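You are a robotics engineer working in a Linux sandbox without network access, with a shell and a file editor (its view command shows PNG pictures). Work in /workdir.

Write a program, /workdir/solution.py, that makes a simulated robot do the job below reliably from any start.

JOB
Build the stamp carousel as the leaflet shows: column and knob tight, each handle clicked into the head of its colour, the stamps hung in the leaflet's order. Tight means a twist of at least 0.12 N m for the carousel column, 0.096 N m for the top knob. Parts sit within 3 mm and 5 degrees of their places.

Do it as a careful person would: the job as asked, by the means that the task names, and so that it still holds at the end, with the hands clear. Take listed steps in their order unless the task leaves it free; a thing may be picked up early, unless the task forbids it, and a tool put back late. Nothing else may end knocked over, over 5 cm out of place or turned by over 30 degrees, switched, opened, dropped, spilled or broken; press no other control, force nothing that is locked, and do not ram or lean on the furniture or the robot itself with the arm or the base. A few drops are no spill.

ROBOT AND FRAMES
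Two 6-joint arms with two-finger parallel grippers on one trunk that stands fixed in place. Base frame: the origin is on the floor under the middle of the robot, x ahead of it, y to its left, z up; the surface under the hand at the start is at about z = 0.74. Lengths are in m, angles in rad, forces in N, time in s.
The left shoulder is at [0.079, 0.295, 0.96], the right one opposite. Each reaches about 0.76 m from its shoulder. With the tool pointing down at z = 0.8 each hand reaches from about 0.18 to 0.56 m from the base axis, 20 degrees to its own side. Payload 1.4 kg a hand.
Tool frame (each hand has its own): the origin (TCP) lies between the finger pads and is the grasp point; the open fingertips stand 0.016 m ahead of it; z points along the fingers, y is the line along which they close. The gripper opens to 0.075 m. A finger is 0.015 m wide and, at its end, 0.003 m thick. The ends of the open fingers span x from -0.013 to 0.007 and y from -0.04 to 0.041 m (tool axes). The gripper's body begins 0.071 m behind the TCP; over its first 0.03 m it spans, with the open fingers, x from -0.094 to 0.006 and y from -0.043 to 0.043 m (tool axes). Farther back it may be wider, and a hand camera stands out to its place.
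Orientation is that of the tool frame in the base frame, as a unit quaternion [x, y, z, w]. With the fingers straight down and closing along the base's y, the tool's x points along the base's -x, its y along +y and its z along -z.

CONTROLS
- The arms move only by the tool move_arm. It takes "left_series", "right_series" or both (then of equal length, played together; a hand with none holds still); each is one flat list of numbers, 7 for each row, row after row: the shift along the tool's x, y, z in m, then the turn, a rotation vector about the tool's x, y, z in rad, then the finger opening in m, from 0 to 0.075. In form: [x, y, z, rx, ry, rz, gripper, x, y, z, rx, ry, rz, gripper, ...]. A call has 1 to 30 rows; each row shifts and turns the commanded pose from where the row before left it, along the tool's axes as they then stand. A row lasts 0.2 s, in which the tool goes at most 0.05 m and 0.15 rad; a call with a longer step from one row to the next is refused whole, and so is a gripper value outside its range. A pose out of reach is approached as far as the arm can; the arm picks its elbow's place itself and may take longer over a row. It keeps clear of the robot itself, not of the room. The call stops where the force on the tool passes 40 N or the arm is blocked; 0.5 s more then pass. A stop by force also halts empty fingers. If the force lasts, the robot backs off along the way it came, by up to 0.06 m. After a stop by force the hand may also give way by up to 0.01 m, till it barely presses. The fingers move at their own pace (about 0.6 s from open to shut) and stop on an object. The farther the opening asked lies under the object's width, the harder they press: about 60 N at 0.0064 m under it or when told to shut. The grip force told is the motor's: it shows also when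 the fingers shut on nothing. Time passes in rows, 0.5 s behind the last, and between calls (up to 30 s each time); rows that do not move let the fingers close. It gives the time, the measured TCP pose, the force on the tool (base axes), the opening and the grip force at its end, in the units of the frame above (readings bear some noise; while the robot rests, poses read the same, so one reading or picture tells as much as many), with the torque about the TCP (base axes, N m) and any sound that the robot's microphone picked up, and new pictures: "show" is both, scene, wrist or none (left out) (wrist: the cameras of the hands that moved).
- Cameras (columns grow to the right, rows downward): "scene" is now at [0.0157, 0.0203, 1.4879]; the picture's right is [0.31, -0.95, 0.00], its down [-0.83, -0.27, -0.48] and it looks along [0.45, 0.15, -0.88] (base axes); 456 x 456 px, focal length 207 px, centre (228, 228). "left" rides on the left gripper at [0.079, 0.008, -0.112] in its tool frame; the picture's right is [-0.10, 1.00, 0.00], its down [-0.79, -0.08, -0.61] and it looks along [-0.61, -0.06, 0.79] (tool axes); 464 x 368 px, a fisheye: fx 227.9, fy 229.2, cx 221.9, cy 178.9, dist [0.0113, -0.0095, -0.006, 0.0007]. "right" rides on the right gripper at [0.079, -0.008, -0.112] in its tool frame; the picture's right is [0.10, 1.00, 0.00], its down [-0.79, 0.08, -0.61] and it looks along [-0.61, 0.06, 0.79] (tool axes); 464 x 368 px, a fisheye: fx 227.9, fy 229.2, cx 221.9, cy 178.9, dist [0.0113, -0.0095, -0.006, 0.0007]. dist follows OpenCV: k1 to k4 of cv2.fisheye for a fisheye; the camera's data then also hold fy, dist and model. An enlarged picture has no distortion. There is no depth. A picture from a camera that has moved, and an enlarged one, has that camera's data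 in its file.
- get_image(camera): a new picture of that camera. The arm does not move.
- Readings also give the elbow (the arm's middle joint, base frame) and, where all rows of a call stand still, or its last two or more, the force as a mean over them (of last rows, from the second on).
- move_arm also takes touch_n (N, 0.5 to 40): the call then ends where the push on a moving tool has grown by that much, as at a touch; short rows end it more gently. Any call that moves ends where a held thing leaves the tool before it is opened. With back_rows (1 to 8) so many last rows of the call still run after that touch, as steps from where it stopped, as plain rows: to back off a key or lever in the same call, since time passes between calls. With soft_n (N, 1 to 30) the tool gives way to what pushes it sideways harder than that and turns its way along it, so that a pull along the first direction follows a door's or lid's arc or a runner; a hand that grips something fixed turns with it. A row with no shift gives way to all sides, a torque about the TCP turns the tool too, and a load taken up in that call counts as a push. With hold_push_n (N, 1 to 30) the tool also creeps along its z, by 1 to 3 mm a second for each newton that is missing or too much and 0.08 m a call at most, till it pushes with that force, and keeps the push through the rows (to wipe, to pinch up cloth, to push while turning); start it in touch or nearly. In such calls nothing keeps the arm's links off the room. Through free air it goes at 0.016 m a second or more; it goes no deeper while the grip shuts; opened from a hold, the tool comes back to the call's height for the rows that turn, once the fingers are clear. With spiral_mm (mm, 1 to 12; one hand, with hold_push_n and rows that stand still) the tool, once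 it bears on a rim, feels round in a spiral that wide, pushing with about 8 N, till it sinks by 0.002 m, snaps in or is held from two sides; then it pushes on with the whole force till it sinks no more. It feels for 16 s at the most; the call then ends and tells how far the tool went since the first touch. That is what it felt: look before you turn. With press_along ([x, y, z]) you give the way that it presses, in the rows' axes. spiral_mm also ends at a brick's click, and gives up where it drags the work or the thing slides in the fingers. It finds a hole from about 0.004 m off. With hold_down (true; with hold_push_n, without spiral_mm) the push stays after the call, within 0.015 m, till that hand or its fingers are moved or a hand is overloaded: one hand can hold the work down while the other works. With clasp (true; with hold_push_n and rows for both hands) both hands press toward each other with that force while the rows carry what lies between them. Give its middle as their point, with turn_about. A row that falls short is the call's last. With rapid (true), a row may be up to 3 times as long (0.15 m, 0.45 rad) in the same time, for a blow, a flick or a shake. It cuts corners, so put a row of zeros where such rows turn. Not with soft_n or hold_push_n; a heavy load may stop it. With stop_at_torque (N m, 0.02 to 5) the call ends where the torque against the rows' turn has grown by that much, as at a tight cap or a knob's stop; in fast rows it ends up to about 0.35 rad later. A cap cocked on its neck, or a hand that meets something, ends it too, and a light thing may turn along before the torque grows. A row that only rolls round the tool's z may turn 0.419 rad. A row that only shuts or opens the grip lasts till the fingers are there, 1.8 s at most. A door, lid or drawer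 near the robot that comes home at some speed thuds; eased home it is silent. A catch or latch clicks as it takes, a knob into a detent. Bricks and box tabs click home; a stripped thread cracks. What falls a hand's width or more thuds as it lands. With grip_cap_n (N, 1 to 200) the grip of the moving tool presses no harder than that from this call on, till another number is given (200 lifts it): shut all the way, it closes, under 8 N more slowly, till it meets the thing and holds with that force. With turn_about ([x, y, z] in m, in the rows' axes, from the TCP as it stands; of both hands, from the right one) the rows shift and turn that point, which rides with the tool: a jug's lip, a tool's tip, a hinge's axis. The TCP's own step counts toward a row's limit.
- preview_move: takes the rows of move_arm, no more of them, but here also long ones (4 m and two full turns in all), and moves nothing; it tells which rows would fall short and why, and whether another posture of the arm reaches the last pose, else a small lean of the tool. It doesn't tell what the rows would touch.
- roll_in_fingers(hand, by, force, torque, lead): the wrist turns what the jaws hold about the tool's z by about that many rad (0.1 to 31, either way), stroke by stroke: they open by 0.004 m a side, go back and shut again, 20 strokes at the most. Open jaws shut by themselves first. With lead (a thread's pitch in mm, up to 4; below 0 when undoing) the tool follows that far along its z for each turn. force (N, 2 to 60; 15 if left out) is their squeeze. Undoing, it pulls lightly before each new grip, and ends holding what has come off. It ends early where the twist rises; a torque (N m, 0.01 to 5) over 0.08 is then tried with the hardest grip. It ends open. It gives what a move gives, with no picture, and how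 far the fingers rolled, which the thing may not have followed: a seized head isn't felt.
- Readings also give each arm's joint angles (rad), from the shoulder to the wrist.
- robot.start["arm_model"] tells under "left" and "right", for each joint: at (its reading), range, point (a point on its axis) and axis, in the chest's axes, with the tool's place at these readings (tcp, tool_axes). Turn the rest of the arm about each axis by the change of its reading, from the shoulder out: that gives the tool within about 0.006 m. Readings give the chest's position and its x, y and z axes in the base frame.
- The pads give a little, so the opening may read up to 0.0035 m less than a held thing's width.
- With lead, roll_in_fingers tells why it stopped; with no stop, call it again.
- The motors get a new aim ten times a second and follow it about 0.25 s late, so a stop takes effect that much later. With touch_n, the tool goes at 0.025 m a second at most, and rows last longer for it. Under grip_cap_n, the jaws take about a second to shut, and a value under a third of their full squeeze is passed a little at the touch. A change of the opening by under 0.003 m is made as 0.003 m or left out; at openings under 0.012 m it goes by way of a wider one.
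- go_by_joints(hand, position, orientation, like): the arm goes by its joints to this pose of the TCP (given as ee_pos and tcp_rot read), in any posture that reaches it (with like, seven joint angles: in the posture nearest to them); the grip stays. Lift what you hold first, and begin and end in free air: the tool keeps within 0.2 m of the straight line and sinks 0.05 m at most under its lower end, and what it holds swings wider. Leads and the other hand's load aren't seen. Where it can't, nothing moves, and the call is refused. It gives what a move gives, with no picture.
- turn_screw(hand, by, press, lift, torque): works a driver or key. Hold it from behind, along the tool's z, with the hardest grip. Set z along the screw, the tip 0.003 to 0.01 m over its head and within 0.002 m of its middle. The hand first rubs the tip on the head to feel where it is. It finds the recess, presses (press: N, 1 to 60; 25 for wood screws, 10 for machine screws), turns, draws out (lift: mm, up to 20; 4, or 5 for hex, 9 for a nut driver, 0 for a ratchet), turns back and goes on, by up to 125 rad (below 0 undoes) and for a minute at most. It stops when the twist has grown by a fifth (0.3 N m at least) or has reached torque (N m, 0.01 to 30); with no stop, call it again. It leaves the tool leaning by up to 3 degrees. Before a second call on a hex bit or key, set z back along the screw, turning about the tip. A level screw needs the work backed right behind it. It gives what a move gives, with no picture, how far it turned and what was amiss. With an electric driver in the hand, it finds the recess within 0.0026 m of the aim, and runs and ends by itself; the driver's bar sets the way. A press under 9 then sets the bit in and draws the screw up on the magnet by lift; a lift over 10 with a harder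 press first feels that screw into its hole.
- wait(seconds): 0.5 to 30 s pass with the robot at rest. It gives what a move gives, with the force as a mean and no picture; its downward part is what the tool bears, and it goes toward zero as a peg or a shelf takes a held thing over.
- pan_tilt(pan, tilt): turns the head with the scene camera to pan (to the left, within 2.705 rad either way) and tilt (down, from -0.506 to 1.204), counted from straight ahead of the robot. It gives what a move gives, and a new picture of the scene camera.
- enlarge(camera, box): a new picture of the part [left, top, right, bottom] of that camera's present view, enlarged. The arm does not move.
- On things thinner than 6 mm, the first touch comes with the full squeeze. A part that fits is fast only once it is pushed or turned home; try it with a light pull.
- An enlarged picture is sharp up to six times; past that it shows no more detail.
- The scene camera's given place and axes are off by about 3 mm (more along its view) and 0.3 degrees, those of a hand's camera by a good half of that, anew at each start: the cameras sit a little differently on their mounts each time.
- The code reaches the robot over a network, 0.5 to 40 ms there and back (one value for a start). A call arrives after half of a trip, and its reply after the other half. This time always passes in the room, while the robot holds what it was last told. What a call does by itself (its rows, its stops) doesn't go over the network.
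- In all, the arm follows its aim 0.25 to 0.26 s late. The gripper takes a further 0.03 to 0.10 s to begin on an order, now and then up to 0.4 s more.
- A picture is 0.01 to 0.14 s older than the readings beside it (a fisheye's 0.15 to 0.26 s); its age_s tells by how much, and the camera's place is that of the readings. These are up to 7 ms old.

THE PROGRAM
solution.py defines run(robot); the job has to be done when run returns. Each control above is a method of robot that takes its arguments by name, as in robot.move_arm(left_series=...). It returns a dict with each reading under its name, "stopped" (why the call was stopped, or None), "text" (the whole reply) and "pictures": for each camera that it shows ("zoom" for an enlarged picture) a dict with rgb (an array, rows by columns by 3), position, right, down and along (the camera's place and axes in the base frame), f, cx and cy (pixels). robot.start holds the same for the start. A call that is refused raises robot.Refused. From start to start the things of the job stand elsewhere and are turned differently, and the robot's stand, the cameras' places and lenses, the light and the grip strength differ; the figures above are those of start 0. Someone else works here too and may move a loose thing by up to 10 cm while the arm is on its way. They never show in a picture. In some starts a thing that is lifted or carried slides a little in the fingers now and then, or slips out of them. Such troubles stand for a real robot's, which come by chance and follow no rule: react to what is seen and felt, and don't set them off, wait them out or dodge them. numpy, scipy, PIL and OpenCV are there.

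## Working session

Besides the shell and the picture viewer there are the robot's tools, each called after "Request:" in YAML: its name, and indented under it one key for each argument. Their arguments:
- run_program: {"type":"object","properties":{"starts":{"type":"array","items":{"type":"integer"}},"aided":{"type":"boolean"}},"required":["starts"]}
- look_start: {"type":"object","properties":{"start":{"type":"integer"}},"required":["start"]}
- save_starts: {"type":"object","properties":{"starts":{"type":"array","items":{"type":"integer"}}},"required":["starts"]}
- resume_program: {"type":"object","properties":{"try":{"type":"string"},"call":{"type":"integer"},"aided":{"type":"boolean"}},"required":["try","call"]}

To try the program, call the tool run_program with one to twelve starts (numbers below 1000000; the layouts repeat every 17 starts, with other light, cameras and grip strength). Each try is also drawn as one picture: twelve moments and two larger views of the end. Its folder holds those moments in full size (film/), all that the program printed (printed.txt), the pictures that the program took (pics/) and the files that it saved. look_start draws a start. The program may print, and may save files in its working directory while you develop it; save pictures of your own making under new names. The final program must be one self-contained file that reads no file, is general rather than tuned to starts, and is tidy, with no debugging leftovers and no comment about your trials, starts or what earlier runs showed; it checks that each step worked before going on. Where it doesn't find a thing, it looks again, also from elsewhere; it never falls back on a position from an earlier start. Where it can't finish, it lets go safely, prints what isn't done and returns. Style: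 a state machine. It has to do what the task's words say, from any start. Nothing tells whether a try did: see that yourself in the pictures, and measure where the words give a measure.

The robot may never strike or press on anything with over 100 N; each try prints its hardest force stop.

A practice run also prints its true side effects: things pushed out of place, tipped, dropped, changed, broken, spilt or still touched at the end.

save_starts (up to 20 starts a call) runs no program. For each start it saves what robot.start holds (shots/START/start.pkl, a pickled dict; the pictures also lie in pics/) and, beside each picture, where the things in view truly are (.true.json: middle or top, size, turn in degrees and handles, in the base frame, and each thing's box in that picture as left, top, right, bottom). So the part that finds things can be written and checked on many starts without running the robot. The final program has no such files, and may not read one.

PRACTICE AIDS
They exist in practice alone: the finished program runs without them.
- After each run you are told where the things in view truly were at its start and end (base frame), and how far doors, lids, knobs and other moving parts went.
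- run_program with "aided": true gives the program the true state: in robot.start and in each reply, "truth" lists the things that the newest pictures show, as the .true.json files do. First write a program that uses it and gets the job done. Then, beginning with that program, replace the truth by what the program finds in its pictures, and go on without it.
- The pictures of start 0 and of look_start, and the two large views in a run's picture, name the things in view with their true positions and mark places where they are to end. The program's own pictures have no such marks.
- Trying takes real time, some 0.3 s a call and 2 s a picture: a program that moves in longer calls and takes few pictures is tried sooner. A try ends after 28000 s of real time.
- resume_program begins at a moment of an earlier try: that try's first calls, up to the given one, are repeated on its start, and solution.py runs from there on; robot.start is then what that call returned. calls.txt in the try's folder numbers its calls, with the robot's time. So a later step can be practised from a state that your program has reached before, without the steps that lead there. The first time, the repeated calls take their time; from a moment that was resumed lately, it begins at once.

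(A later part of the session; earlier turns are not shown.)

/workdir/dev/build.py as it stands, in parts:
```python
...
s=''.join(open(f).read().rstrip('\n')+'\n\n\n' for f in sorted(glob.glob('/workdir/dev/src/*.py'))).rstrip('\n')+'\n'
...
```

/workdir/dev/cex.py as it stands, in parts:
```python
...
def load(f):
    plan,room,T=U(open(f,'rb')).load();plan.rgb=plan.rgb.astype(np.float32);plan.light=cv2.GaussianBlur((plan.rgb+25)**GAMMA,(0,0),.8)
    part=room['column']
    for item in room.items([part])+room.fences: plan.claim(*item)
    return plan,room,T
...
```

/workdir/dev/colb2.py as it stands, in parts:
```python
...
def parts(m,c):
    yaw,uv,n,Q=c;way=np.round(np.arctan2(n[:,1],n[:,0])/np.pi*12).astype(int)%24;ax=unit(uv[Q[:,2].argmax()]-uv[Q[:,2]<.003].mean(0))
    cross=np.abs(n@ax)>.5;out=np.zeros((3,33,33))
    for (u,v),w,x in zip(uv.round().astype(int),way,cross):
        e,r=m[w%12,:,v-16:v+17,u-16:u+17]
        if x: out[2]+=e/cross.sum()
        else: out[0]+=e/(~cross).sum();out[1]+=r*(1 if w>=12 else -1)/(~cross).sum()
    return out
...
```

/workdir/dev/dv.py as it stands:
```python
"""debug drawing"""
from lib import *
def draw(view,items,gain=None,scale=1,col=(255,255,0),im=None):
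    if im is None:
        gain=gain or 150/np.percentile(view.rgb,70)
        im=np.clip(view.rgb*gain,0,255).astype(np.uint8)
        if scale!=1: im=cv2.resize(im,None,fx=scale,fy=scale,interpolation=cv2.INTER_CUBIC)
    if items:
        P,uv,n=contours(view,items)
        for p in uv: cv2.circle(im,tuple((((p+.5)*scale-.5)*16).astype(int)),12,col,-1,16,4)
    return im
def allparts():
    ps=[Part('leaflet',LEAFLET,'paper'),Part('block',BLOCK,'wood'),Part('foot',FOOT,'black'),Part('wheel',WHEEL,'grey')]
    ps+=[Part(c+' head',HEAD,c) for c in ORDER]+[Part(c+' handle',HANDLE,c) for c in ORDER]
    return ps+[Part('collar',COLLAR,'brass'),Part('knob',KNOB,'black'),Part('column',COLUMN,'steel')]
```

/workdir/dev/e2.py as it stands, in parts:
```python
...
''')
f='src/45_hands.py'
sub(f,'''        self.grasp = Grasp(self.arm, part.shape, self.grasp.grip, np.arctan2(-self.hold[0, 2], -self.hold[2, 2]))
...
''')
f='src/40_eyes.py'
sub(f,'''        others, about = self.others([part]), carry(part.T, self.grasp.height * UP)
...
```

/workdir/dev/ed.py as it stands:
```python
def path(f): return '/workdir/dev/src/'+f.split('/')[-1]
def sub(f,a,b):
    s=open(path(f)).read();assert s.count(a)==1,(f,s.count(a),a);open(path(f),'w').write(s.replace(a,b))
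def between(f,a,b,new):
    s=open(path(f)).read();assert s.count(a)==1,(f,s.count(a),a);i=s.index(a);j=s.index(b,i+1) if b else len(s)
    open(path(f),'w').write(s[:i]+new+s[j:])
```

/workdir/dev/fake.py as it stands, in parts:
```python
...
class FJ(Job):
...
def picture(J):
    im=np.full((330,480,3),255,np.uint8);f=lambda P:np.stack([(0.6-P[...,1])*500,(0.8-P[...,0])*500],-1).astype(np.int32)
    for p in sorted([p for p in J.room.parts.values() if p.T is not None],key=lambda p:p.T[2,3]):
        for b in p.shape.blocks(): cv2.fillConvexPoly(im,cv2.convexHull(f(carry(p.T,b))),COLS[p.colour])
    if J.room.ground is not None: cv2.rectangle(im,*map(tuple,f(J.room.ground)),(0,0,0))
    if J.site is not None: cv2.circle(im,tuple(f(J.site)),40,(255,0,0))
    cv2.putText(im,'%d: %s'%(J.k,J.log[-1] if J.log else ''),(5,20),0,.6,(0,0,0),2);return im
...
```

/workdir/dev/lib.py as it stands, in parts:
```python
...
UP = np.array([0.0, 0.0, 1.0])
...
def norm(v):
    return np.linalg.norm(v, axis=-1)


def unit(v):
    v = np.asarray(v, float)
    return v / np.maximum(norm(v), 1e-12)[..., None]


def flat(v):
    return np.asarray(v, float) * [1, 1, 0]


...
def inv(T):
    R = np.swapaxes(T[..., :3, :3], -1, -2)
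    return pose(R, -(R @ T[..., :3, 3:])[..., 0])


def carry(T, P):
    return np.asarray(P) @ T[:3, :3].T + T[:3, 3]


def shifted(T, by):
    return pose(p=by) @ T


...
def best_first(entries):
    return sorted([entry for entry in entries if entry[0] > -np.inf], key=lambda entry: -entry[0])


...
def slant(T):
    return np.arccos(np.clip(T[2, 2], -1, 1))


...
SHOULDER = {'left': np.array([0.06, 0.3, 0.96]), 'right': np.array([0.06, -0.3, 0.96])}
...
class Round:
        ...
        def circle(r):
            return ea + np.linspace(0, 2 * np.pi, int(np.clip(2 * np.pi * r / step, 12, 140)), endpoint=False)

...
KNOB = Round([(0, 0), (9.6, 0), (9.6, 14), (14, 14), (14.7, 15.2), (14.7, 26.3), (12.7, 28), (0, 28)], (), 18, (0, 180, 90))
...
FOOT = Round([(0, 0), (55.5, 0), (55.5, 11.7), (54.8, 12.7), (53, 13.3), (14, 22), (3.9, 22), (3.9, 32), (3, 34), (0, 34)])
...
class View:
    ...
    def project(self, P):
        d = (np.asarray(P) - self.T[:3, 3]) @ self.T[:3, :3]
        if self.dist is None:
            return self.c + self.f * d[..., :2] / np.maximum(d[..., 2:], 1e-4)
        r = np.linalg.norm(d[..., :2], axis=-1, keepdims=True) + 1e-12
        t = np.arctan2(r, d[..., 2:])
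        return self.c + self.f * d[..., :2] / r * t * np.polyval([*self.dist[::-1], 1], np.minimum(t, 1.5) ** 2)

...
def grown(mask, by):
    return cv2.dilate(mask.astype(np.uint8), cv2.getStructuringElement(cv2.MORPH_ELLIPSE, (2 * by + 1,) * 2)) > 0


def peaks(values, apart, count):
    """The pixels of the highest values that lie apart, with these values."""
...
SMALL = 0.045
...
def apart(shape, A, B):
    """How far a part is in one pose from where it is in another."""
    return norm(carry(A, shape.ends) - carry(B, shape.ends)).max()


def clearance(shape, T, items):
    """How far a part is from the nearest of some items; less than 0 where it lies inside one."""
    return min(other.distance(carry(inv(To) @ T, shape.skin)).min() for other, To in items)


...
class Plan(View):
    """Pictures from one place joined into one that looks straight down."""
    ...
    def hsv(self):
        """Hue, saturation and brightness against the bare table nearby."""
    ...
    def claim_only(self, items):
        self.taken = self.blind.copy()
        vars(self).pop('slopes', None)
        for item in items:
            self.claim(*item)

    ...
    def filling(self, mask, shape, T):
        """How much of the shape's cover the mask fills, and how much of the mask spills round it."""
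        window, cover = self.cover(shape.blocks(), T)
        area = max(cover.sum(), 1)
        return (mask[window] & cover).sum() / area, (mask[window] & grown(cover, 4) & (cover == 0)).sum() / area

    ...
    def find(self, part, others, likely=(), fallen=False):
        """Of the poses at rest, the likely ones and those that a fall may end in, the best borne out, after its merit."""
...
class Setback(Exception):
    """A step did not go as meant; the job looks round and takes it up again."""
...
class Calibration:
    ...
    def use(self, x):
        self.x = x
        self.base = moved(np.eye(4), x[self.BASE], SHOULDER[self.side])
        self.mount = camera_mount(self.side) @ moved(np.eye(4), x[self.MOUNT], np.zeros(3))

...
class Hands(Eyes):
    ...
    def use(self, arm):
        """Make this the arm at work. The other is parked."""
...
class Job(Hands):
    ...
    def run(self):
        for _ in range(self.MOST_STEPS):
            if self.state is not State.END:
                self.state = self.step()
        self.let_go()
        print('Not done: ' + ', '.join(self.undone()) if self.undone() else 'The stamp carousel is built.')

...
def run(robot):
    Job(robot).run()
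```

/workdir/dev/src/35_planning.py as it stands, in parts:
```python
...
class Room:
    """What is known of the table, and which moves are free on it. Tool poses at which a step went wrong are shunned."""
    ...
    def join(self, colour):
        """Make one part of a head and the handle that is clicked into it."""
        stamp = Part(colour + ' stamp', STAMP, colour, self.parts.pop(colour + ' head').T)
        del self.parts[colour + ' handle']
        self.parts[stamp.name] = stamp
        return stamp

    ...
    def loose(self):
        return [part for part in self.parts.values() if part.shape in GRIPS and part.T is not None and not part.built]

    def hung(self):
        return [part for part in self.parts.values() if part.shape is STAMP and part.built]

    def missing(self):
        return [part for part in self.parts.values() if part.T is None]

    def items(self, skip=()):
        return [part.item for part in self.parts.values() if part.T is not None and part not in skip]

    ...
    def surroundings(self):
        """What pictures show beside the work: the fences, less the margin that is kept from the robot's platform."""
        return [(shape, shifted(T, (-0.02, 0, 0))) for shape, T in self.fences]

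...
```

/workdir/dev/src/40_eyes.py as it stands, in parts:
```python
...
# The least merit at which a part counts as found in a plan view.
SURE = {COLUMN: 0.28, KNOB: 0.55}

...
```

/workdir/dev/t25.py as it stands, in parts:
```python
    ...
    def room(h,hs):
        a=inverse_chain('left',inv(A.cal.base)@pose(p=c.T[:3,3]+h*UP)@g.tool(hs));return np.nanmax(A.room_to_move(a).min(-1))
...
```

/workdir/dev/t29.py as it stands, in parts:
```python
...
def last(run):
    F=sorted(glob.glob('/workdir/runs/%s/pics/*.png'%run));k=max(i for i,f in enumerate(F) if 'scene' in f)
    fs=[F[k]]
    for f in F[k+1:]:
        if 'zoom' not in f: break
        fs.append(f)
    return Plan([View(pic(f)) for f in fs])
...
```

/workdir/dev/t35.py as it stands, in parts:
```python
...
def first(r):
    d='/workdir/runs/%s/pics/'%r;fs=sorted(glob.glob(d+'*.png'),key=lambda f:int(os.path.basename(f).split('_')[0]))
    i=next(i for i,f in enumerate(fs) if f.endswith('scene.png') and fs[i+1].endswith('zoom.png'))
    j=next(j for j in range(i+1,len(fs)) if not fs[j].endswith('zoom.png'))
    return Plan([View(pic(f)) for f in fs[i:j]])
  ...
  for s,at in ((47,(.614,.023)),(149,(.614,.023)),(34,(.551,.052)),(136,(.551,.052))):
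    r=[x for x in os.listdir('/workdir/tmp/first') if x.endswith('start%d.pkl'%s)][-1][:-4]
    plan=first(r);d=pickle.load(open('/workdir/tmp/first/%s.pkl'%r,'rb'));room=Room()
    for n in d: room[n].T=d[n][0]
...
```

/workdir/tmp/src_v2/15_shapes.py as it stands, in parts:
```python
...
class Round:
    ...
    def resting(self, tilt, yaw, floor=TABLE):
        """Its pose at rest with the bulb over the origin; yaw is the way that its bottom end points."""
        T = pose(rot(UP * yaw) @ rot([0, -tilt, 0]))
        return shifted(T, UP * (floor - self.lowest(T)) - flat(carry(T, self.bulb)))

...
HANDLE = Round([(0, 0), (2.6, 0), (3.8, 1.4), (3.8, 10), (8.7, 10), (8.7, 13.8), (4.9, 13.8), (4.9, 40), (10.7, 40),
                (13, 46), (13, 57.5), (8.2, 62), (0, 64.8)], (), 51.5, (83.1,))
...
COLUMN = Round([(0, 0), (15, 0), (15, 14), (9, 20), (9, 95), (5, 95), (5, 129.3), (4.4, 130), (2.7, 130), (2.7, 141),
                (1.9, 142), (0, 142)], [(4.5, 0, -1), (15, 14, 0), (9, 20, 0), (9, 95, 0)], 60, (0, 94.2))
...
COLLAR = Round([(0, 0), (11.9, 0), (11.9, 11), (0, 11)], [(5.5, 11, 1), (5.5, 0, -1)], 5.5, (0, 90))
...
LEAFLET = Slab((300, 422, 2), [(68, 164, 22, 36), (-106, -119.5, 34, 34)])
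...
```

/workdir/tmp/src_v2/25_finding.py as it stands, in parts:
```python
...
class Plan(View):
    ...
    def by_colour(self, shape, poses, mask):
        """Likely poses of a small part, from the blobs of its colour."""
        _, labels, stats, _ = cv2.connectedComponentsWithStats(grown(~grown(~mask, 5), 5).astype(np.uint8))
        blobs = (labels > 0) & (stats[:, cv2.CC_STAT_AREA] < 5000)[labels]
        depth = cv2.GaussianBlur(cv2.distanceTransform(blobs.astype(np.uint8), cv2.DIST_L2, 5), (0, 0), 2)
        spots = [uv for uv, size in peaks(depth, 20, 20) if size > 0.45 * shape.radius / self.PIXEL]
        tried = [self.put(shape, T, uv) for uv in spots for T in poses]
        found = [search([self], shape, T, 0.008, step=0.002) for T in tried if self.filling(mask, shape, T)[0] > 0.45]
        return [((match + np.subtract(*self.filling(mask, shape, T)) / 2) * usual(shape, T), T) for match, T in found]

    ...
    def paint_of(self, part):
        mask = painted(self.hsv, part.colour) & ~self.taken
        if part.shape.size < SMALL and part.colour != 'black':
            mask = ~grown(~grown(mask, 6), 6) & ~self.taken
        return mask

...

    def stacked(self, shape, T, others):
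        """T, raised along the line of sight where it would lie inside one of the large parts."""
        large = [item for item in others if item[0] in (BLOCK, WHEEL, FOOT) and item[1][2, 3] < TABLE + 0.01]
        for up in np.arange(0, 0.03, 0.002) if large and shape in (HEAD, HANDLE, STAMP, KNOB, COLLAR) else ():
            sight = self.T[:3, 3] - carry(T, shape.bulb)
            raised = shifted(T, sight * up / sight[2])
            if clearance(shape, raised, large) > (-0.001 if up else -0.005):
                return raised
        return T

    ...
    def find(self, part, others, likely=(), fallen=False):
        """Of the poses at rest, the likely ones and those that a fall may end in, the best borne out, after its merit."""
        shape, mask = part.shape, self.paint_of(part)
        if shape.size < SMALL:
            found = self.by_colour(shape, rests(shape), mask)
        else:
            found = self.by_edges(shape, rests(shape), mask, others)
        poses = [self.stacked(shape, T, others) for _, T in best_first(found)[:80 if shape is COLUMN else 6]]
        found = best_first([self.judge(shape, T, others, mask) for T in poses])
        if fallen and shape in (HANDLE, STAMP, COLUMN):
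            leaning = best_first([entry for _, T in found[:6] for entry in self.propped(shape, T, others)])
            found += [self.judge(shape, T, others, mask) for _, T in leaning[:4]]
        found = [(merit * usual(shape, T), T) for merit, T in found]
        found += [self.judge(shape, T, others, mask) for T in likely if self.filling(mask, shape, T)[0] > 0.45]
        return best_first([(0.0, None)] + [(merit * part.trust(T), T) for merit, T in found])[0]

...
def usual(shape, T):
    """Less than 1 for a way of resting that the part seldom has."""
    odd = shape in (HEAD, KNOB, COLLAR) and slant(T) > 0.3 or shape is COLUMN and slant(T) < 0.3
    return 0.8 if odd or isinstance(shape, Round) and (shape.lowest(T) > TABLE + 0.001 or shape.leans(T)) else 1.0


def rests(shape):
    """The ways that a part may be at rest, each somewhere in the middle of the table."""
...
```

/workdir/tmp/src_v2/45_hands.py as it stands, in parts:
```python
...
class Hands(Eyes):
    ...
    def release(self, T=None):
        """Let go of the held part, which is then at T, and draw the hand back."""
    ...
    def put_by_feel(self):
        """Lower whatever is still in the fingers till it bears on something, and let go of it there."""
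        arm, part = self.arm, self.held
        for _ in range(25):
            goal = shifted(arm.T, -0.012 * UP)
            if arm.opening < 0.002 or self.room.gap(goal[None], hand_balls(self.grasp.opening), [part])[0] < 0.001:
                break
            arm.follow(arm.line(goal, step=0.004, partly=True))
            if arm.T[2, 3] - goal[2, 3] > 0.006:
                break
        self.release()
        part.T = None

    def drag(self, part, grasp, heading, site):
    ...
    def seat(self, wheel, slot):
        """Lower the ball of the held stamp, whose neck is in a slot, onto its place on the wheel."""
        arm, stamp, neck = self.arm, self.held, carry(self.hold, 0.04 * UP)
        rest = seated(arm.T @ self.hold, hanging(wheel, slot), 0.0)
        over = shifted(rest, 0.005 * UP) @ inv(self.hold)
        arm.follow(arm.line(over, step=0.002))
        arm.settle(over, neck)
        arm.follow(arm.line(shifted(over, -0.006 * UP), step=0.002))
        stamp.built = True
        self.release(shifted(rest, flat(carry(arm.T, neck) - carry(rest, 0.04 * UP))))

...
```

```bash
cd /workdir/dev && cat > t39.py <<'E'
from t35 import *
np.set_printoptions(precision=2,suppress=True,linewidth=200)
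o={**pickle.load(open('/workdir/tmp/col_0.pkl','rb')),**pickle.load(open('/workdir/tmp/col_1.pkl','rb'))}
rows=[]
for r,C in o.items():
    v=[(m if s>1 else .8*m,d,s,on,f,p) for m,d,s,on,f,p in C]
    t=max((x for x in v if x[1]<.008),key=lambda x:x[0]);f=max((x for x in v if x[1]>.03),key=lambda x:x[0],default=t)
    rows.append((t[0]-f[0] if f is not t else 1,r,t,f))
ims=[]
for g,r,t,f in sorted(rows,key=lambda x:x[0])[:12]:
    print(r,'%.2f %.2f'%(t[0],f[0]),'true at',t[5],'false at',f[5],'d %.2f slant %.1f'%(f[1],f[2]),f[3][:,1],np.array(t[4]),np.array(f[4]))
    if len(ims)<6:
        plan=first(r);col=[]
        for x in (t,f):
            u,v=plan.project(x[5]).astype(int);im=np.pad(plan.rgb.astype(np.uint8),[(120,120),(120,120),(0,0)])[v+10:v+230,u+10:u+230].copy();cv2.circle(im,(110,110),2,(255,0,0),-1);col.append(im)
        ims.append(np.vstack(col))
cv2.imwrite('/workdir/tmp/k.png',np.hstack(ims)[...,::-1])
E
python3 t39.py
```

```text
058_start68 0.34 0.33 true at [0.56 0.09 0.76] false at [ 0.26 -0.23  0.76] d 0.45 slant 1.6 [0.05 0.01] [0.93 0.31] [1.   0.52]
058_start52 0.36 0.35 true at [0.38 0.17 0.76] false at [ 0.3  -0.27  0.76] d 0.48 slant 1.6 [0.01 0.03] [1.   0.37] [1.   0.51]
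071_start137 0.36 0.33 true at [0.38 0.18 0.76] false at [ 0.31 -0.27  0.76] d 0.48 slant 1.6 [0.01 0.03] [0.98 0.35] [1.   0.51]
056_start55 0.32 0.29 true at [0.44 0.34 0.76] false at [ 0.19 -0.26  0.76] d 0.65 slant 1.6 [0.02 0.  ] [0.99 0.39] [1.   0.47]
052_start40 0.32 0.27 true at [0.37 0.06 0.76] false at [ 0.29 -0.13  0.76] d 0.28 slant 1.6 [0.   0.01] [1.   0.46] [0.9  0.43]
070_start125 0.35 0.29 true at [0.37 0.05 0.76] false at [ 0.31 -0.24  0.76] d 0.30 slant 1.6 [0.03 0.01] [0.98 0.41] [0.97 0.46]
056_start51 0.38 0.31 true at [0.57 0.09 0.76] false at [ 0.26 -0.22  0.76] d 0.43 slant 1.6 [0.03 0.03] [0.93 0.32] [1.   0.52]
058_start57 0.36 0.29 true at [0.37 0.05 0.76] false at [ 0.31 -0.24  0.76] d 0.30 slant 1.6 [0.01 0.01] [0.99 0.45] [0.99 0.48]
071_start142 0.35 0.27 true at [0.37 0.05 0.76] false at [ 0.31 -0.02  0.76] d 0.09 slant 1.6 [0.06 0.02] [0.99 0.44] [0.81 0.44]
063_start74 0.34 0.27 true at [0.37 0.06 0.76] false at [ 0.31 -0.24  0.76] d 0.30 slant 1.6 [0.02 0.01] [1.   0.43] [0.99 0.48]
056_start48 0.37 0.30 true at [0.43 0.23 0.76] false at [ 0.23 -0.25  0.76] d 0.52 slant 1.6 [0.03 0.02] [1.   0.52] [0.97 0.5 ]
064_start91 0.37 0.30 true at [0.36 0.05 0.76] false at [ 0.29 -0.13  0.76] d 0.28 slant 1.6 [0.   0.01] [0.95 0.46] [0.9  0.43]
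```

View /workdir/tmp/k.png

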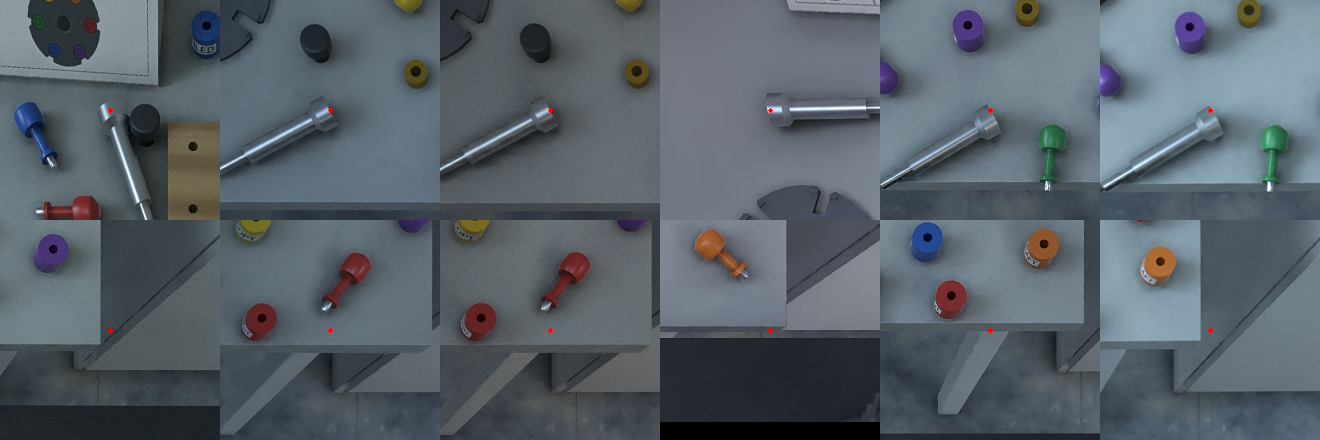

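```bash
cd /workdir/dev && cat > t37.py <<'E'
"""column: every judged candidate with the brightness across it"""
from t35 import *
cv2.setNumThreads(1)
k,n=map(int,sys.argv[1:3])
runs=sorted(x[:-4] for x in os.listdir('/workdir/tmp/first'))[::-1]
out={};C=[]
j0=Plan.judge
def judge(self,shape,T,others,mask):
    m,T=j0(self,shape,T,others,mask)
    side=unit(np.cross(UP,T[:3,2]))
    P=carry(T,np.linspace(.03,.09,13)[:,None]*UP)[:,None]+np.linspace(-.025,.025,51)[:,None]*side
    uv=self.project(P).astype(np.float32)
    C.append((m,T,cv2.remap(self.hsv[...,2],uv[...,0],uv[...,1],1),self.filling(mask,shape,T)));return m,T
Plan.judge=judge
for r in runs[k::n]:
    plan=first(r);d=pickle.load(open('/workdir/tmp/first/%s.pkl'%r,'rb'));room=Room()
    for nme in d: room[nme].T=d[nme][0]
    p=room['column'];plan.claim_only(room.items([p])+room.surroundings());C.clear()
    plan.find(p,room.items([p]));out[r]=[(m,apart(COLUMN,T,p.T),slant(T),on,f,T) for m,T,on,f in C]
pickle.dump(out,open('/workdir/tmp/col_%d.pkl'%k,'wb'))
E
export OMP_NUM_THREADS=1 OPENBLAS_NUM_THREADS=1; python3 t37.py 0 2 & python3 t37.py 1 2; wait; grep -n "^COLUMN" -A2 src/15_shapes.py
```

```text
189:COLUMN = Round([(0, 0), (15, 0), (15, 14), (9, 20), (9, 95), (5, 95), (5, 129.3), (4.4, 130), (2.7, 130), (2.7, 141),
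190-                (1.9, 142), (0, 142)], [(4.5, 0, -1), (15, 14, 0), (9, 20, 0), (9, 95, 0)], 60, (0, 94.2))
191-KNOB = Round([(0, 0), (9.6, 0), (9.6, 14), (14, 14), (14.7, 15.2), (14.7, 26.3), (12.7, 28), (0, 28)], (), 18, (0, 180, 90))
```

```bash
cd /workdir/dev && cat > t38.py <<'E'
import pickle,numpy as np
np.set_printoptions(precision=2,suppress=True,linewidth=220)
o={**pickle.load(open('/workdir/tmp/col_0.pkl','rb')),**pickle.load(open('/workdir/tmp/col_1.pkl','rb'))}
def ridge(v):
    p=np.median(v,0);return p[20:31].max()/max(p[14:22].min(),p[29:37].min())
def ridge2(v):
    p=np.median(v,0);return p[20:31].max()/max(p[16],p[34])
def peak(v): return np.median(v,0)[20:31].max()
for f in (ridge,ridge2,peak):
    t=[f(max((x for x in C if x[1]<.008),key=lambda x:x[0])[3]) for C in o.values()]
    fl=[f(x[3]) for C in o.values() for x in C if x[1]>.06 and x[0]>.24 and x[2]>1]
    print(f.__name__,'true',np.percentile(t,[0,2,5,10,50,100]),'false',len(fl),np.percentile(fl,[0,50,75,90,98,100]))
for name,g in (('none',lambda v:1),('ridge',lambda v:np.interp(ridge(v),[1.1,1.4],[.6,1])),('ridge2',lambda v:np.interp(ridge2(v),[1.1,1.4],[.6,1]))):
    t=[];f=[]
    for r,C in o.items():
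        v=[(m*g(on) if s>1 else .8*m,d) for m,d,s,on,_,_ in C]
        t.append(max(m for m,d in v if d<.008));f.append(max([m for m,d in v if d>.06],default=0))
    t,f=np.array(t),np.array(f)
    print(name,'true low',np.sort(t)[:6],'false high',np.sort(f)[::-1][:6],'margins',np.sort(t-f)[:8])
E
python3 t38.py
```

```text
ridge true [1.07 1.09 1.16 1.32 2.16 3.51] false 1020 [1.   1.12 1.33 1.68 2.58 3.05]
ridge2 true [1.07 1.08 1.13 1.24 2.06 2.75] false 1020 [0.47 1.03 1.13 1.4  2.15 2.55]
peak true [0.86 0.89 0.94 1.07 1.58 2.12] false 1020 [0.56 1.07 1.16 1.44 1.81 2.15]
none true low [0.32 0.32 0.34 0.34 0.35 0.35] false high [0.39 0.38 0.37 0.37 0.37 0.37] margins [0.02 0.02 0.03 0.03 0.05 0.06 0.07 0.07]
ridge true low [0.31 0.31 0.32 0.32 0.32 0.34] false high [0.37 0.34 0.32 0.32 0.31 0.31] margins [0.05 0.07 0.07 0.08 0.08 0.08 0.09 0.09]
ridge2 true low [0.28 0.29 0.3  0.31 0.31 0.31] false high [0.37 0.34 0.32 0.31 0.31 0.3 ] margins [0.03 0.06 0.09 0.09 0.09 0.1  0.1  0.1 ]
```

```bash
cd /workdir/dev && python3 - <<'E'
from ed import *
sub('25_finding.py','''    def stacked(self, shape, T, others):''','''    def gleam(self, shape, T):
        """More than 1 where a bright streak runs along the column, which tells it from the legs and edges of furniture."""
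        if shape is not COLUMN:
            return 1.0
        side = unit(np.cross(T[:3, 2], self.T[:3, 3] - T[:3, 3]))
        P = carry(T, np.outer(np.linspace(0.03, 0.09, 13), UP))[:, None] + np.outer(np.linspace(-0.011, 0.011, 23), side)
        u, v = np.clip(self.project(P).round().astype(int), 0, self.size - 1).T
        across = np.median(self.hsv[v, u, 2], 1)
        return np.interp(across[6:17].max() / max(across[:8].min(), across[15:].min(), 0.01), [1.1, 1.4], [1, 1.6])

    def stacked(self, shape, T, others):''')
sub('25_finding.py',"found = [(merit * usual(shape, T), T) for merit, T in found]\n        found += [self.judge(shape, T, others, mask) for T in likely","found = [(merit * usual(shape, T) * self.gleam(shape, T), T) for merit, T in found]\n        found += [self.judge(shape, T, others, mask) for T in likely")
sub('40_eyes.py',"SURE = {COLUMN: 0.28, KNOB: 0.55}","SURE = {COLUMN: 0.28, KNOB: 0.5}")
E
python3 build.py; cat > t40.py <<'E'
from t35 import *
np.set_printoptions(precision=2,suppress=True,linewidth=220)
r='052_start47';plan=first(r);d=pickle.load(open('/workdir/tmp/first/%s.pkl'%r,'rb'));room=Room()
for n in d: room[n].T=d[n][0]
p=room['knob'];plan.claim_only(room.items([p,room['column']])+room.surroundings());mask=plan.paint_of(p)
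_, labels, stats, _ = cv2.connectedComponentsWithStats(grown(~grown(~mask, 5), 5).astype(np.uint8))
blobs = (labels > 0) & (stats[:, cv2.CC_STAT_AREA] < 5000)[labels]
depth = cv2.GaussianBlur(cv2.distanceTransform(blobs.astype(np.uint8), cv2.DIST_L2, 5), (0, 0), 2)
print([(tuple(map(int,uv)),round(s,1)) for uv,s in peaks(depth,20,45)],plan.project(np.array([.612,.023,.758])))
t=time.time();f=best_first(plan.by_colour(KNOB,rests(KNOB),mask));print(time.time()-t,[(round(m,2),T[:2,3]) for m,T in f[:8]])
E
python3 t40.py
```

```text
[((0, 862), 40.4), ((0, 437), 39.9), ((1, 842), 34.7), ((11, 879), 31.0), ((16, 450), 26.8), ((17, 426), 25.3), ((18, 853), 24.0), ((177, 104), 23.0), ((0, 822), 22.7), ((0, 415), 19.3), ((0, 527), 18.4), ((0, 463), 16.9), ((19, 833), 15.6), ((157, 105), 15.0), ((27, 467), 14.8), ((455, 708), 14.2), ((192, 118), 13.6), ((995, 517), 13.2), ((29, 870), 13.0), ((16, 540), 12.0), ((115, 711), 11.6), ((108, 768), 11.4), ((134, 107), 11.3), ((476, 707), 11.1), ((28, 409), 11.0), ((616, 357), 11.0), ((33, 439), 11.0), ((184, 85), 10.9), ((70, 435), 10.5), ((237, 707), 10.4), ((999, 497), 10.2), ((33, 551), 9.6), ((70, 512), 9.5), ((1, 802), 9.3), ((114, 108), 8.9), ((451, 728), 8.7), ((72, 590), 8.4), ((95, 725), 7.5), ((991, 537), 7.5), ((855, 703), 7.5), ((34, 486), 7.4), ((49, 112), 7.4), ((34, 620), 7.2), ((257, 703), 6.9), ((94, 109), 6.9)] [616.4  362.74]
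0.6005158424377441 [(np.float64(0.46), array([0.46, 0.63])), (np.float64(0.45), array([0.44, 0.62])), (np.float64(0.43), array([0.16, 0.63])), (np.float64(0.43), array([0.56, 0.62])), (np.float64(0.43), array([0.15, 0.62])), (np.float64(0.42), array([0.44, 0.63])), (np.float64(0.42), array([0.44, 0.63])), (np.float64(0.41), array([0.53, 0.61]))]
```

```bash
cd /workdir/dev && python3 - <<'E'
from ed import *
sub('25_finding.py',"peaks(depth, 20, 20) if size","peaks(depth, 20, 40) if size")
E
python3 build.py; python3 t40.py | tail -1; export OMP_NUM_THREADS=1 OPENBLAS_NUM_THREADS=1; timeout 500 python3 fake.py 4 2>&1 | tail -12 | cut -c1-1200
```

```text
1.1550304889678955 [(np.float64(0.93), array([0.61, 0.02])), (np.float64(0.65), array([0.59, 0.02])), (np.float64(0.53), array([0.64, 0.02])), (np.float64(0.5), array([0.6 , 0.01])), (np.float64(0.5), array([0.46, 0.56])), (np.float64(0.5), array([0.62, 0.02])), (np.float64(0.47), array([0.6 , 0.03])), (np.float64(0.46), array([0.46, 0.63]))]
The stamp carousel is built.
## 4 119s site [0.42 0.22 0.  ] n 22 worst -1.2 
   column[L1 -60 -1.2 -0.7]>49,9 foot[L0 5 -0.9]drag10 column[L0 0 -0.7 -0.1]IN wheel[L0 0 -0.4 -0.1]IN collar[L0 0 -0.6 -0.3]IN knob[L0 0 -0.2 -0.3]IN rH[R0 45 -0.3 -0.4]>34,-5 rh[L1 60 -0.7 -0.5]IN rh[L0 20 -0.1 -0.2]HANG oh[R0 60 -0.5 -0.5]IN oh[L0 20 -0.2 -0.2]HANG yH[R0 5 -0.1 -0.3]>28,12 yh[R0 90 -0.1 -0.3]>29,-14 yh[R0 50 -0.3 -0.3]IN yh[L0 0 -0.1 -0.2]HANG gh[R1 60 -0.9 -0.5]IN gh[L0 10 -0.2 -0.2]HANG bh[R0 60 -0.3 -0.8]IN bh[L0 -10 -0.2 -0.3]HANG ph[R0 -60 -0.2 -0.2]>35,9 ph[L0 50 -0.3 -0.3]IN ph[L0 10 -0.1 -0.2]HANG
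```

```bash
cd /workdir/dev && cat > fuzz.py <<'E'
"""made-up layouts, and made-up setbacks, on the kinematic stand-in"""
from fake import *
import fake,traceback,random
fake.DRAW=0;cv2.setNumThreads(1)
MAPS={k:dict(pickle.load(open('/workdir/tmp/map_%d.pkl'%k,'rb'))) for k in range(17)}
SHP={p.name:p.shape for p in Room().parts.values()}
def pool(sh): return np.array([carry(T,sh.middle) for m in MAPS.values() for n,T in m.items() if SHP[n] is sh])
def shuffle(J,g):
    room=J.room;small=[p for p in room.parts.values() if p.shape.size<SMALL or p.shape is COLUMN]
    P=np.array([carry(p.T,p.shape.middle) for p in room.parts.values() if p.shape is not LEAFLET]);lo,hi=P.min(0),P.max(0)
    for p in small: p.T=None
    L=room['leaflet'].T
    for p in small[::-1]:
        for _ in range(5000):
            at=g.choice(pool(p.shape))+g.normal(0,.02,3)
            if np.any(at[:2]<lo[:2]) or np.any(at[:2]>hi[:2]) or min(norm(flat(at-s)) for s in SHOULDER.values())>.67: continue
            q=carry(inv(L),at*[1,1,0]+.75*UP)
            if abs(q[1])<.235 and q[2]<.03: continue
            T=p.shape.resting(p.shape.tilts[-1] if p.shape in(HANDLE,COLUMN) else 0.,g.uniform(0,6.3));T=shifted(T,flat(at-carry(T,p.shape.middle)))
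            if clearance(p.shape,T,room.items())>(.008 if p.shape in(KNOB,COLLAR,COLUMN) else .02): p.T=T;break
        else: raise RuntimeError('no room')
def pr(*a):
    e=sys.exc_info()[1];MSG.append(' '.join(map(str,a)))
    if e is not None and not isinstance(e,Setback): MSG.append('EXC '+traceback.format_exc()[-700:])
lib.print=pr;MSG=[]
if __name__=='__main__':
    mode=sys.argv[1]
    for seed in range(*map(int,sys.argv[2:5])):
        g=np.random.default_rng(seed);t=time.time();J=FJ(seed%17);MSG.clear();J.MOST_STEPS=250
        shuffle(J,g);first=picture(J)
        try: J.run()
        except Exception: MSG.append('CRASH '+traceback.format_exc()[-700:])
        print('##',seed,'%.0fs'%(time.time()-t),'n',len(J.log),'worst %.1f'%J.worst,MSG,'\n  ',' '.join(J.log),flush=True)
        cv2.imwrite('/workdir/tmp/fz/%d.png'%seed,np.hstack([first,picture(J)])[...,::-1])
E
grep -n "^HANDLE\|^HEAD\|^STAMP\|^COLLAR" -A2 src/15_shapes.py | cut -c1-200; mkdir -p /workdir/tmp/fz; export OMP_NUM_THREADS=1 OPENBLAS_NUM_THREADS=1; (python3 fuzz.py L 0 68 2 > /workdir/tmp/fz0.txt 2>&1 &); (python3 fuzz.py L 1 68 2 > /workdir/tmp/fz1.txt 2>&1 &); sleep 500; grep -h "^##\|Error" /workdir/tmp/fz[01].txt | cut -c1-300
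```

```text
184:HEAD = Round([(0, 0), (14, 0), (14, 1.5), (15, 1.5), (15, 23.7), (0, 23.7)], [(4.5, 23.7, 1)], 12, (0, 180, 90))
185:HANDLE = Round([(0, 0), (2.6, 0), (3.8, 1.4), (3.8, 10), (8.7, 10), (8.7, 13.8), (4.9, 13.8), (4.9, 40), (10.7, 40),
186-                (13, 46), (13, 57.5), (8.2, 62), (0, 64.8)], (), 51.5, (83.1,))
187:STAMP = Round([(0, 0), (14, 0), (14, 1.5), (15, 1.5), (15, 23.7), (8.7, 23.7), (8.7, 27.5), (4.9, 27.5), (4.9, 53.7), (10.7, 53.7),
188-               (13, 59.7), (13, 71.2), (8.2, 75.7), (0, 78.5)], (), 65.2, (0, 91.5))
189-COLUMN = Round([(0, 0), (15, 0), (15, 14), (9, 20), (9, 95), (5, 95), (5, 129.3), (4.4, 130), (2.7, 130), (2.7, 141),
--
192:COLLAR = Round([(0, 0), (11.9, 0), (11.9, 11), (0, 11)], [(5.5, 11, 1), (5.5, 0, -1)], 5.5, (0, 90))
193-FOOT = Round([(0, 0), (55.5, 0), (55.5, 11.7), (54.8, 12.7), (53, 13.3), (14, 22), (3.9, 22), (3.9, 32), (3, 34), (0, 34)])
194-WHEEL = Wheel([(0, 0), (80, 0), (80, 4), (14, 4), (14, 24), (0, 24)], [(5.5, 24, 1)])
## 0 84s n 21 worst -3.3 ['The stamp carousel is built.'] 
## 2 138s n 29 worst -1.3 ['The stamp carousel is built.'] 
## 4 129s n 26 worst -2.1 ['The stamp carousel is built.'] 
## 6 125s n 27 worst -6.3 ['The stamp carousel is built.'] 
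## 1 119s n 27 worst -1.9 ['The stamp carousel is built.'] 
## 3 123s n 28 worst -2.1 ['The stamp carousel is built.'] 
## 5 135s n 27 worst -1.6 ['The stamp carousel is built.'] 
```

```bash
cd /workdir; while pgrep -f fuzz.py >/dev/null; do sleep 10; done; grep -h "^##\|Error" /workdir/tmp/fz[01].txt | cut -c1-420
```

```text
Still running in the background as job /tmp/bash_jobs.1000/b3f838f60a88 (pid 20666).
```

```bash
grep -h "^##\|Error" /workdir/tmp/fz[01].txt | grep -v "\['The stamp carousel is built.'\]" | cut -c1-420; grep -c "^##" /workdir/tmp/fz[01].txt; grep -h "^##" /workdir/tmp/fz[01].txt | awk '{print $7}' | sort -n | head -20 | tr '\n' ' '
```

```text
/workdir/tmp/fz0.txt:21
/workdir/tmp/fz1.txt:23
-6.3 -5.1 -4.5 -3.3 -2.9 -2.3 -2.3 -2.3 -2.2 -2.1 -2.1 -2.1 -2.1 -1.9 -1.9 -1.9 -1.9 -1.8 -1.8 -1.8 
```

```bash
cd /workdir/dev && cat > fuzz2.py <<'E'
"""made-up setbacks on the kinematic stand-in, to find Python errors"""
from fuzz import *
G=[None];P=[0.]
f0=FA.follow
def follow(self,path,*a,**k):
    g,J=G[0],self.job
    if g.random()<P[0]:
        path=np.array(path);f0(self,path[:g.integers(1,len(path)+1)],*a,**k)
        if J.held and J.aloft and g.random()<.5: self.opening=.0005;raise Setback('made-up slip')
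        raise Setback('made-up stop')
    return f0(self,path,*a,**k)
FA.follow=follow
class FZ(FJ):
    def scout(s): pass
    def sight(s,*a): return 1 if G[0].random()>2*P[0] else 0
    def check_hold(s,*a):
        if G[0].random()<2*P[0]: raise Setback('made-up hold')
        return 1
    def survey(s):
        s.use(None);g,room=G[0],s.room
        for p in room.loose():
            if g.random()<.004: s.last[p]=p.T;p.T=None
        for p in room.hung():
            if g.random()<.004: p.T,p.built=None,False
        for p in room.missing():
            if g.random()<.6:
                if p in s.last: p.T=s.last.pop(p);continue
                for _ in range(200):
                    at=np.r_[g.uniform(*room.ground),0];T=p.shape.resting(g.choice(p.shape.tilts),g.uniform(0,6.3));T=shifted(T,at)
                    if clearance(p.shape,T,room.items())>.004 and min(norm(flat(at-x)) for x in SHOULDER.values())<.6 and at[0]<.55: p.T=T;break
if __name__=='__main__':
    for seed in range(*map(int,sys.argv[1:4])):
        G[0]=g=np.random.default_rng(seed);t=time.time();P[0]=0;J=FZ(seed%17);J.last={};MSG.clear();P[0]=g.choice([.01,.025]);J.MOST_STEPS=300
        try: J.run()
        except Exception: MSG.append('CRASH '+traceback.format_exc()[-700:])
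        odd=[m for m in MSG if 'made-up' not in m and 'not where it was' not in m]
        print('##',seed,'%.0fs'%(time.time()-t),'n',len(J.log),'setbacks',len(MSG)-1,odd,flush=True)
E
while pgrep -f "fuzz.py L" >/dev/null; do sleep 10; done;  grep -h "^##\|Error" /workdir/tmp/fz[01].txt | grep -v "\['The stamp carousel is built.'\]" | cut -c1-420; grep -c "^##" /workdir/tmp/fz[01].txt
```

```text
Still running in the background as job /tmp/bash_jobs.1000/93318cc7ae9e (pid 21718).
```

```bash
cd /workdir/dev; grep -h "^##\|Error" /workdir/tmp/fz[01].txt | grep -v "\['The stamp carousel is built.'\]" | cut -c1-420; grep -c "^##" /workdir/tmp/fz[01].txt; grep -h "^##" /workdir/tmp/fz[01].txt | awk '{print $7,$2}' | sort -n | head -8 | tr '\n' ';'; export OMP_NUM_THREADS=1 OPENBLAS_NUM_THREADS=1; (python3 fuzz2.py 0 30 2 > /workdir/tmp/fy0.txt 2>&1 &); (python3 fuzz2.py 1 30 2 > /workdir/tmp/fy1.txt 2>&1 &) ; echo; grep -h -A1 "^##" /workdir/tmp/fz[01].txt | grep -o "[a-zA-Z]*\[[LR][0-9] -\?[0-9]* \(-[3-9]\.[0-9][^]]*\|-[0-9]\.[0-9] -[3-9]\.[0-9]\)\][^ ]*"
```

```text
/workdir/tmp/fz0.txt:34
/workdir/tmp/fz1.txt:34
-6.3 6;-5.8 59;-5.5 55;-5.1 18;-4.5 45;-3.3 0;-2.9 19;-2.4 67;
column[L2 60 -3.3 -1.1]>45,15
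column[R2 -55 -6.3 -4.1]>46,-4
column[L2 60 -5.1 -1.0]>56,11
column[L2 60 -4.5 -1.1]>39,5
bh[L0 -10 -5.5 -0.3]HANG
column[L2 -50 -5.8 -1.3]>35,25
```

```bash
sleep 570; cat /workdir/tmp/fy[01].txt | cut -c1-1500
```

```text
## 0 196s n 30 setbacks 9 ['The stamp carousel is built.']
## 2 115s n 21 setbacks 8 ['Setback: the yellow stamp is nowhere to be seen', 'Setback: the yellow stamp is nowhere to be seen', 'Setback: the yellow stamp is nowhere to be seen', 'Setback: the yellow stamp did not stay where it was put', 'Not done: yellow stamp, green stamp, blue stamp, purple stamp']
## 4 178s n 31 setbacks 12 ['Setback: the wheel is nowhere to be seen', 'Setback: the green handle is nowhere to be seen', 'Setback: the green handle is nowhere to be seen', 'The stamp carousel is built.']
## 6 87s n 30 setbacks 10 ['Setback: the purple stamp is nowhere to be seen', 'Setback: the purple stamp is nowhere to be seen', 'Setback: the purple stamp is nowhere to be seen', 'Setback: the purple stamp is nowhere to be seen', 'The stamp carousel is built.']
## 1 156s n 34 setbacks 6 ['The stamp carousel is built.']
## 3 181s n 37 setbacks 19 ['Setback: the collar is nowhere to be seen', 'Setback: the orange handle did not stay where it was put', "Setback: 'NoneType' object is not subscriptable", 'EXC ]\n                                                     ~~~~~~~~~~~~~~~^^^^^^^^^^^^^^^^^\n  File "/workdir/dev/lib.py", line 2037, in ill_seated\n    return apart(STAMP, part.T, hanging(self.room[\'wheel\'], self.first_slot + ORDER.index(part.colour))) > 0.0023\n           ~~~~~^^^^^^^^^^^^^^^^^^^^^^^^^^^^^^^^^^^^^^^^^^^^^^^^^^^^^^^^^^^^^^^^^^^^^^^^^^^^^^^^^^^^^^^^\n  File "/workdir/dev/lib.py", line 700, in apart\n    return norm(carry(A, shape.ends) - carry(B, shape.ends)).max()\n                ~~~~~^^^^^^^^^^^^^^^\n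  File "/workdir/dev/lib.py", line 59, in carry\n    return np.asarray(P) @ T[:3, :3].T + T[:3, 3]\n                           ~^^^^^^^^\nTypeError: \'NoneType\' object is not subscriptable\n', 'CRASH ]\n                                                     ~~~~~~~~~~~~~~~^^^^^^^^^^^^^^^^^\n  File "/workdir/dev/lib.py", line 2037, in ill_seated\n    return apart(STAMP, part.T, hanging(self.room[\'wheel\'], self.first_slot + ORDER.index(part.colour))) > 0.0023\n           ~~~~~^^^^^^^^^^^^^^^^^^^^^^^^^^^^^^^^^^^^^^^^^^^^^^^^^^^^^^^^^^^^^^^^^^^^^^^^^^^^^^^^^^^^^^^^\n  File "/workdir/dev/lib.py", line 700, in apart\n    return norm(carry(A, shape.ends) - carry(B, shape.ends)).max()\n                ~~~~~^^^^^^^^^^^^^^^\n  File "/workdir/dev/lib.py", line 59, in carry\n    return 
```

```bash
cd /workdir/dev && pkill -f fuzz2.py; python3 - <<'E'
from ed import *
sub('45_hands.py',"        stamp.built = True\n        self.release(","        stamp.built, self.aloft = True, False\n        self.release(")
sub('45_hands.py',"        self.release()\n        part.T = None\n","        self.release()\n        part.T, part.built = None, part.shape is FOOT\n")
E
python3 build.py; cat /workdir/tmp/fy[01].txt | grep -c "^##"; export OMP_NUM_THREADS=1 OPENBLAS_NUM_THREADS=1; (python3 fuzz2.py 6 46 2 > /workdir/tmp/fy0.txt 2>&1 &); (python3 fuzz2.py 3 43 2 > /workdir/tmp/fy1.txt 2>&1 &) ; sleep 5; while pgrep -f "python3 fuzz2" >/dev/null; do sleep 10; done
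```

```text
7
```

```bash
pgrep -af fuzz2 | cut -c1-100; cat /workdir/tmp/fy[01].txt | sed "s/'Setback: the [a-z ]* is nowhere to be seen', //g" | cut -c1-900
```

```text
## 6 95s n 30 setbacks 10 ['The stamp carousel is built.']
## 8 312s n 42 setbacks 15 ['The stamp carousel is built.']
## 10 176s n 38 setbacks 14 ['Setback: the orange handle did not click', 'The stamp carousel is built.']
## 3 226s n 43 setbacks 17 ['Setback: the orange handle did not stay where it was put', 'The stamp carousel is built.']
## 5 285s n 46 setbacks 21 ['Setback: the knob did not stay where it was put', 'The stamp carousel is built.']
```

```bash
sleep 575
```

```text
(no output)
```

```bash
sleep 575
```

```text
(no output)
```

```bash
sleep 575; cat /workdir/tmp/fy[01].txt | sed "s/'Setback: the [a-z ]* \(is nowhere to be seen\|did not stay where it was put\)', //g" | cut -c1-900
```

```text
## 6 95s n 30 setbacks 10 ['The stamp carousel is built.']
## 8 312s n 42 setbacks 15 ['The stamp carousel is built.']
## 10 176s n 38 setbacks 14 ['Setback: the orange handle did not click', 'The stamp carousel is built.']
## 12 78s n 19 setbacks 11 ['Not done: red stamp, orange stamp, yellow stamp, green stamp, blue stamp, purple stamp']
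## 14 196s n 30 setbacks 9 ['The stamp carousel is built.']
## 16 200s n 35 setbacks 13 ['The stamp carousel is built.']
## 18 275s n 45 setbacks 17 ['The stamp carousel is built.']
## 20 50s n 23 setbacks 14 ['Not done: red stamp, orange stamp, yellow stamp, green stamp, blue stamp, purple stamp']
## 22 228s n 38 setbacks 15 ['The stamp carousel is built.']
## 24 138s n 27 setbacks 0 ['The stamp carousel is built.']
## 26 101s n 30 setbacks 17 ['Not done: orange stamp, blue stamp, purple stamp']
## 28 211s n 35 setbacks 12 ['The stamp carousel is built.']
## 30 105s n 26 setbacks 3 ['The stamp carousel is built.']
## 32 128s n 37 setbacks 17 ['Setback: the blue handle did not click', 'The stamp carousel is built.']
## 3 226s n 43 setbacks 17 ['The stamp carousel is built.']
## 5 285s n 46 setbacks 21 ['The stamp carousel is built.']
## 7 185s n 33 setbacks 12 ['The stamp carousel is built.']
## 9 93s n 26 setbacks 3 ['The stamp carousel is built.']
## 11 172s n 27 setbacks 3 ['The stamp carousel is built.']
## 13 291s n 27 setbacks 16 ['Not done: yellow stamp, green stamp, blue stamp, purple stamp']
## 15 173s n 44 setbacks 22 ['The stamp carousel is built.']
## 17 108s n 33 setbacks 11 ['The stamp carousel is built.']
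## 19 195s n 44 setbacks 26 ['The stamp carousel is built.']
## 21 129s n 27 setbacks 6 ['The stamp carousel is built.']
## 23 74s n 25 setbacks 0 ['The stamp carousel is built.']
## 25 68s n 10 setbacks 10 ['Setback: no way to take the wheel', 'Setback: no way to take the wheel', 'Setback: no way to take the wheel', 'Setback: no way to take the wheel', 'Setback: no way to take the wheel', 'Setback: no way to take the wheel', 'Setback: no way to take the wheel', 'Not done: wheel, collar, knob, red stamp, orange stamp, yellow stamp, green stamp, blue stamp, purple stamp']
## 27 116s n 27 setbacks 3 ['The stamp carousel is built.']
## 29 187s n 37 setbacks 8 ['The stamp carousel is built.']
```

```bash
pgrep -af fuzz2 | cut -c1-120; cat /workdir/tmp/fy[01].txt | grep -c "^##"; grep -c "EXC\|CRASH" /workdir/tmp/fy[01].txt; cd /workdir && diff -r tmp/src_v2 dev/src; cmp solution.py tmp/solution_v2.py && echo "solution.py is v2"
```

```text
40
/workdir/tmp/fy0.txt:0
/workdir/tmp/fy1.txt:0
diff -r tmp/src_v2/25_finding.py dev/src/25_finding.py
112c112
<         spots = [uv for uv, size in peaks(depth, 20, 20) if size > 0.45 * shape.radius / self.PIXEL]
---
>         spots = [uv for uv, size in peaks(depth, 20, 40) if size > 0.45 * shape.radius / self.PIXEL]
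151a152,161
>     def gleam(self, shape, T):
>         """More than 1 where a bright streak runs along the column, which tells it from the legs and edges of furniture."""
>         if shape is not COLUMN:
>             return 1.0
>         side = unit(np.cross(T[:3, 2], self.T[:3, 3] - T[:3, 3]))
>         P = carry(T, np.outer(np.linspace(0.03, 0.09, 13), UP))[:, None] + np.outer(np.linspace(-0.011, 0.011, 23), side)
>         u, v = np.clip(self.project(P).round().astype(int), 0, self.size - 1).T
>         across = np.median(self.hsv[v, u, 2], 1)
>         return np.interp(across[6:17].max() / max(across[:8].min(), across[15:].min(), 0.01), [1.1, 1.4], [1, 1.6])
> 
192c202
<         found = [(merit * usual(shape, T), T) for merit, T in found]
---
>         found = [(merit * usual(shape, T) * self.gleam(shape, T), T) for merit, T in found]
diff -r tmp/src_v2/35_planning.py dev/src/35_planning.py
111c111
<         return [part for part in self.parts.values() if part.shape in GRIPS and not part.built]
---
>         return [part for part in self.parts.values() if part.shape in GRIPS and part.T is not None and not part.built]
126a127,130
> 
>     def surroundings(self):
>         """What pictures show beside the work: the fences, less the margin that is kept from the robot's platform."""
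>         return [(shape, shifted(T, (-0.02, 0, 0))) for shape, T in self.fences]
diff -r tmp/src_v2/40_eyes.py dev/src/40_eyes.py
8c8
< SURE = {COLUMN: 0.28, KNOB: 0.55}
---
> SURE = {COLUMN: 0.28, KNOB: 0.5}
100c100
<         plan.claim_only(room.items(parts) + room.fences)
---
>         plan.claim_only(room.items(parts) + room.surroundings())
117c117
<                 plan.claim_only([other.item for other in room.loose() if other.T is not None] + room.fences)
---
>                 plan.claim_only([other.item for other in room.loose()] + room.surroundings())
diff -r tmp/src_v2/45_hands.py dev/src/45_hands.py
172c172
<         part.T = None
---
>         part.T, part.built = None, part.shape is FOOT
317c317
<         stamp.built = True
---
>         stamp.built, self.aloft = True, False
solution.py is v2
```

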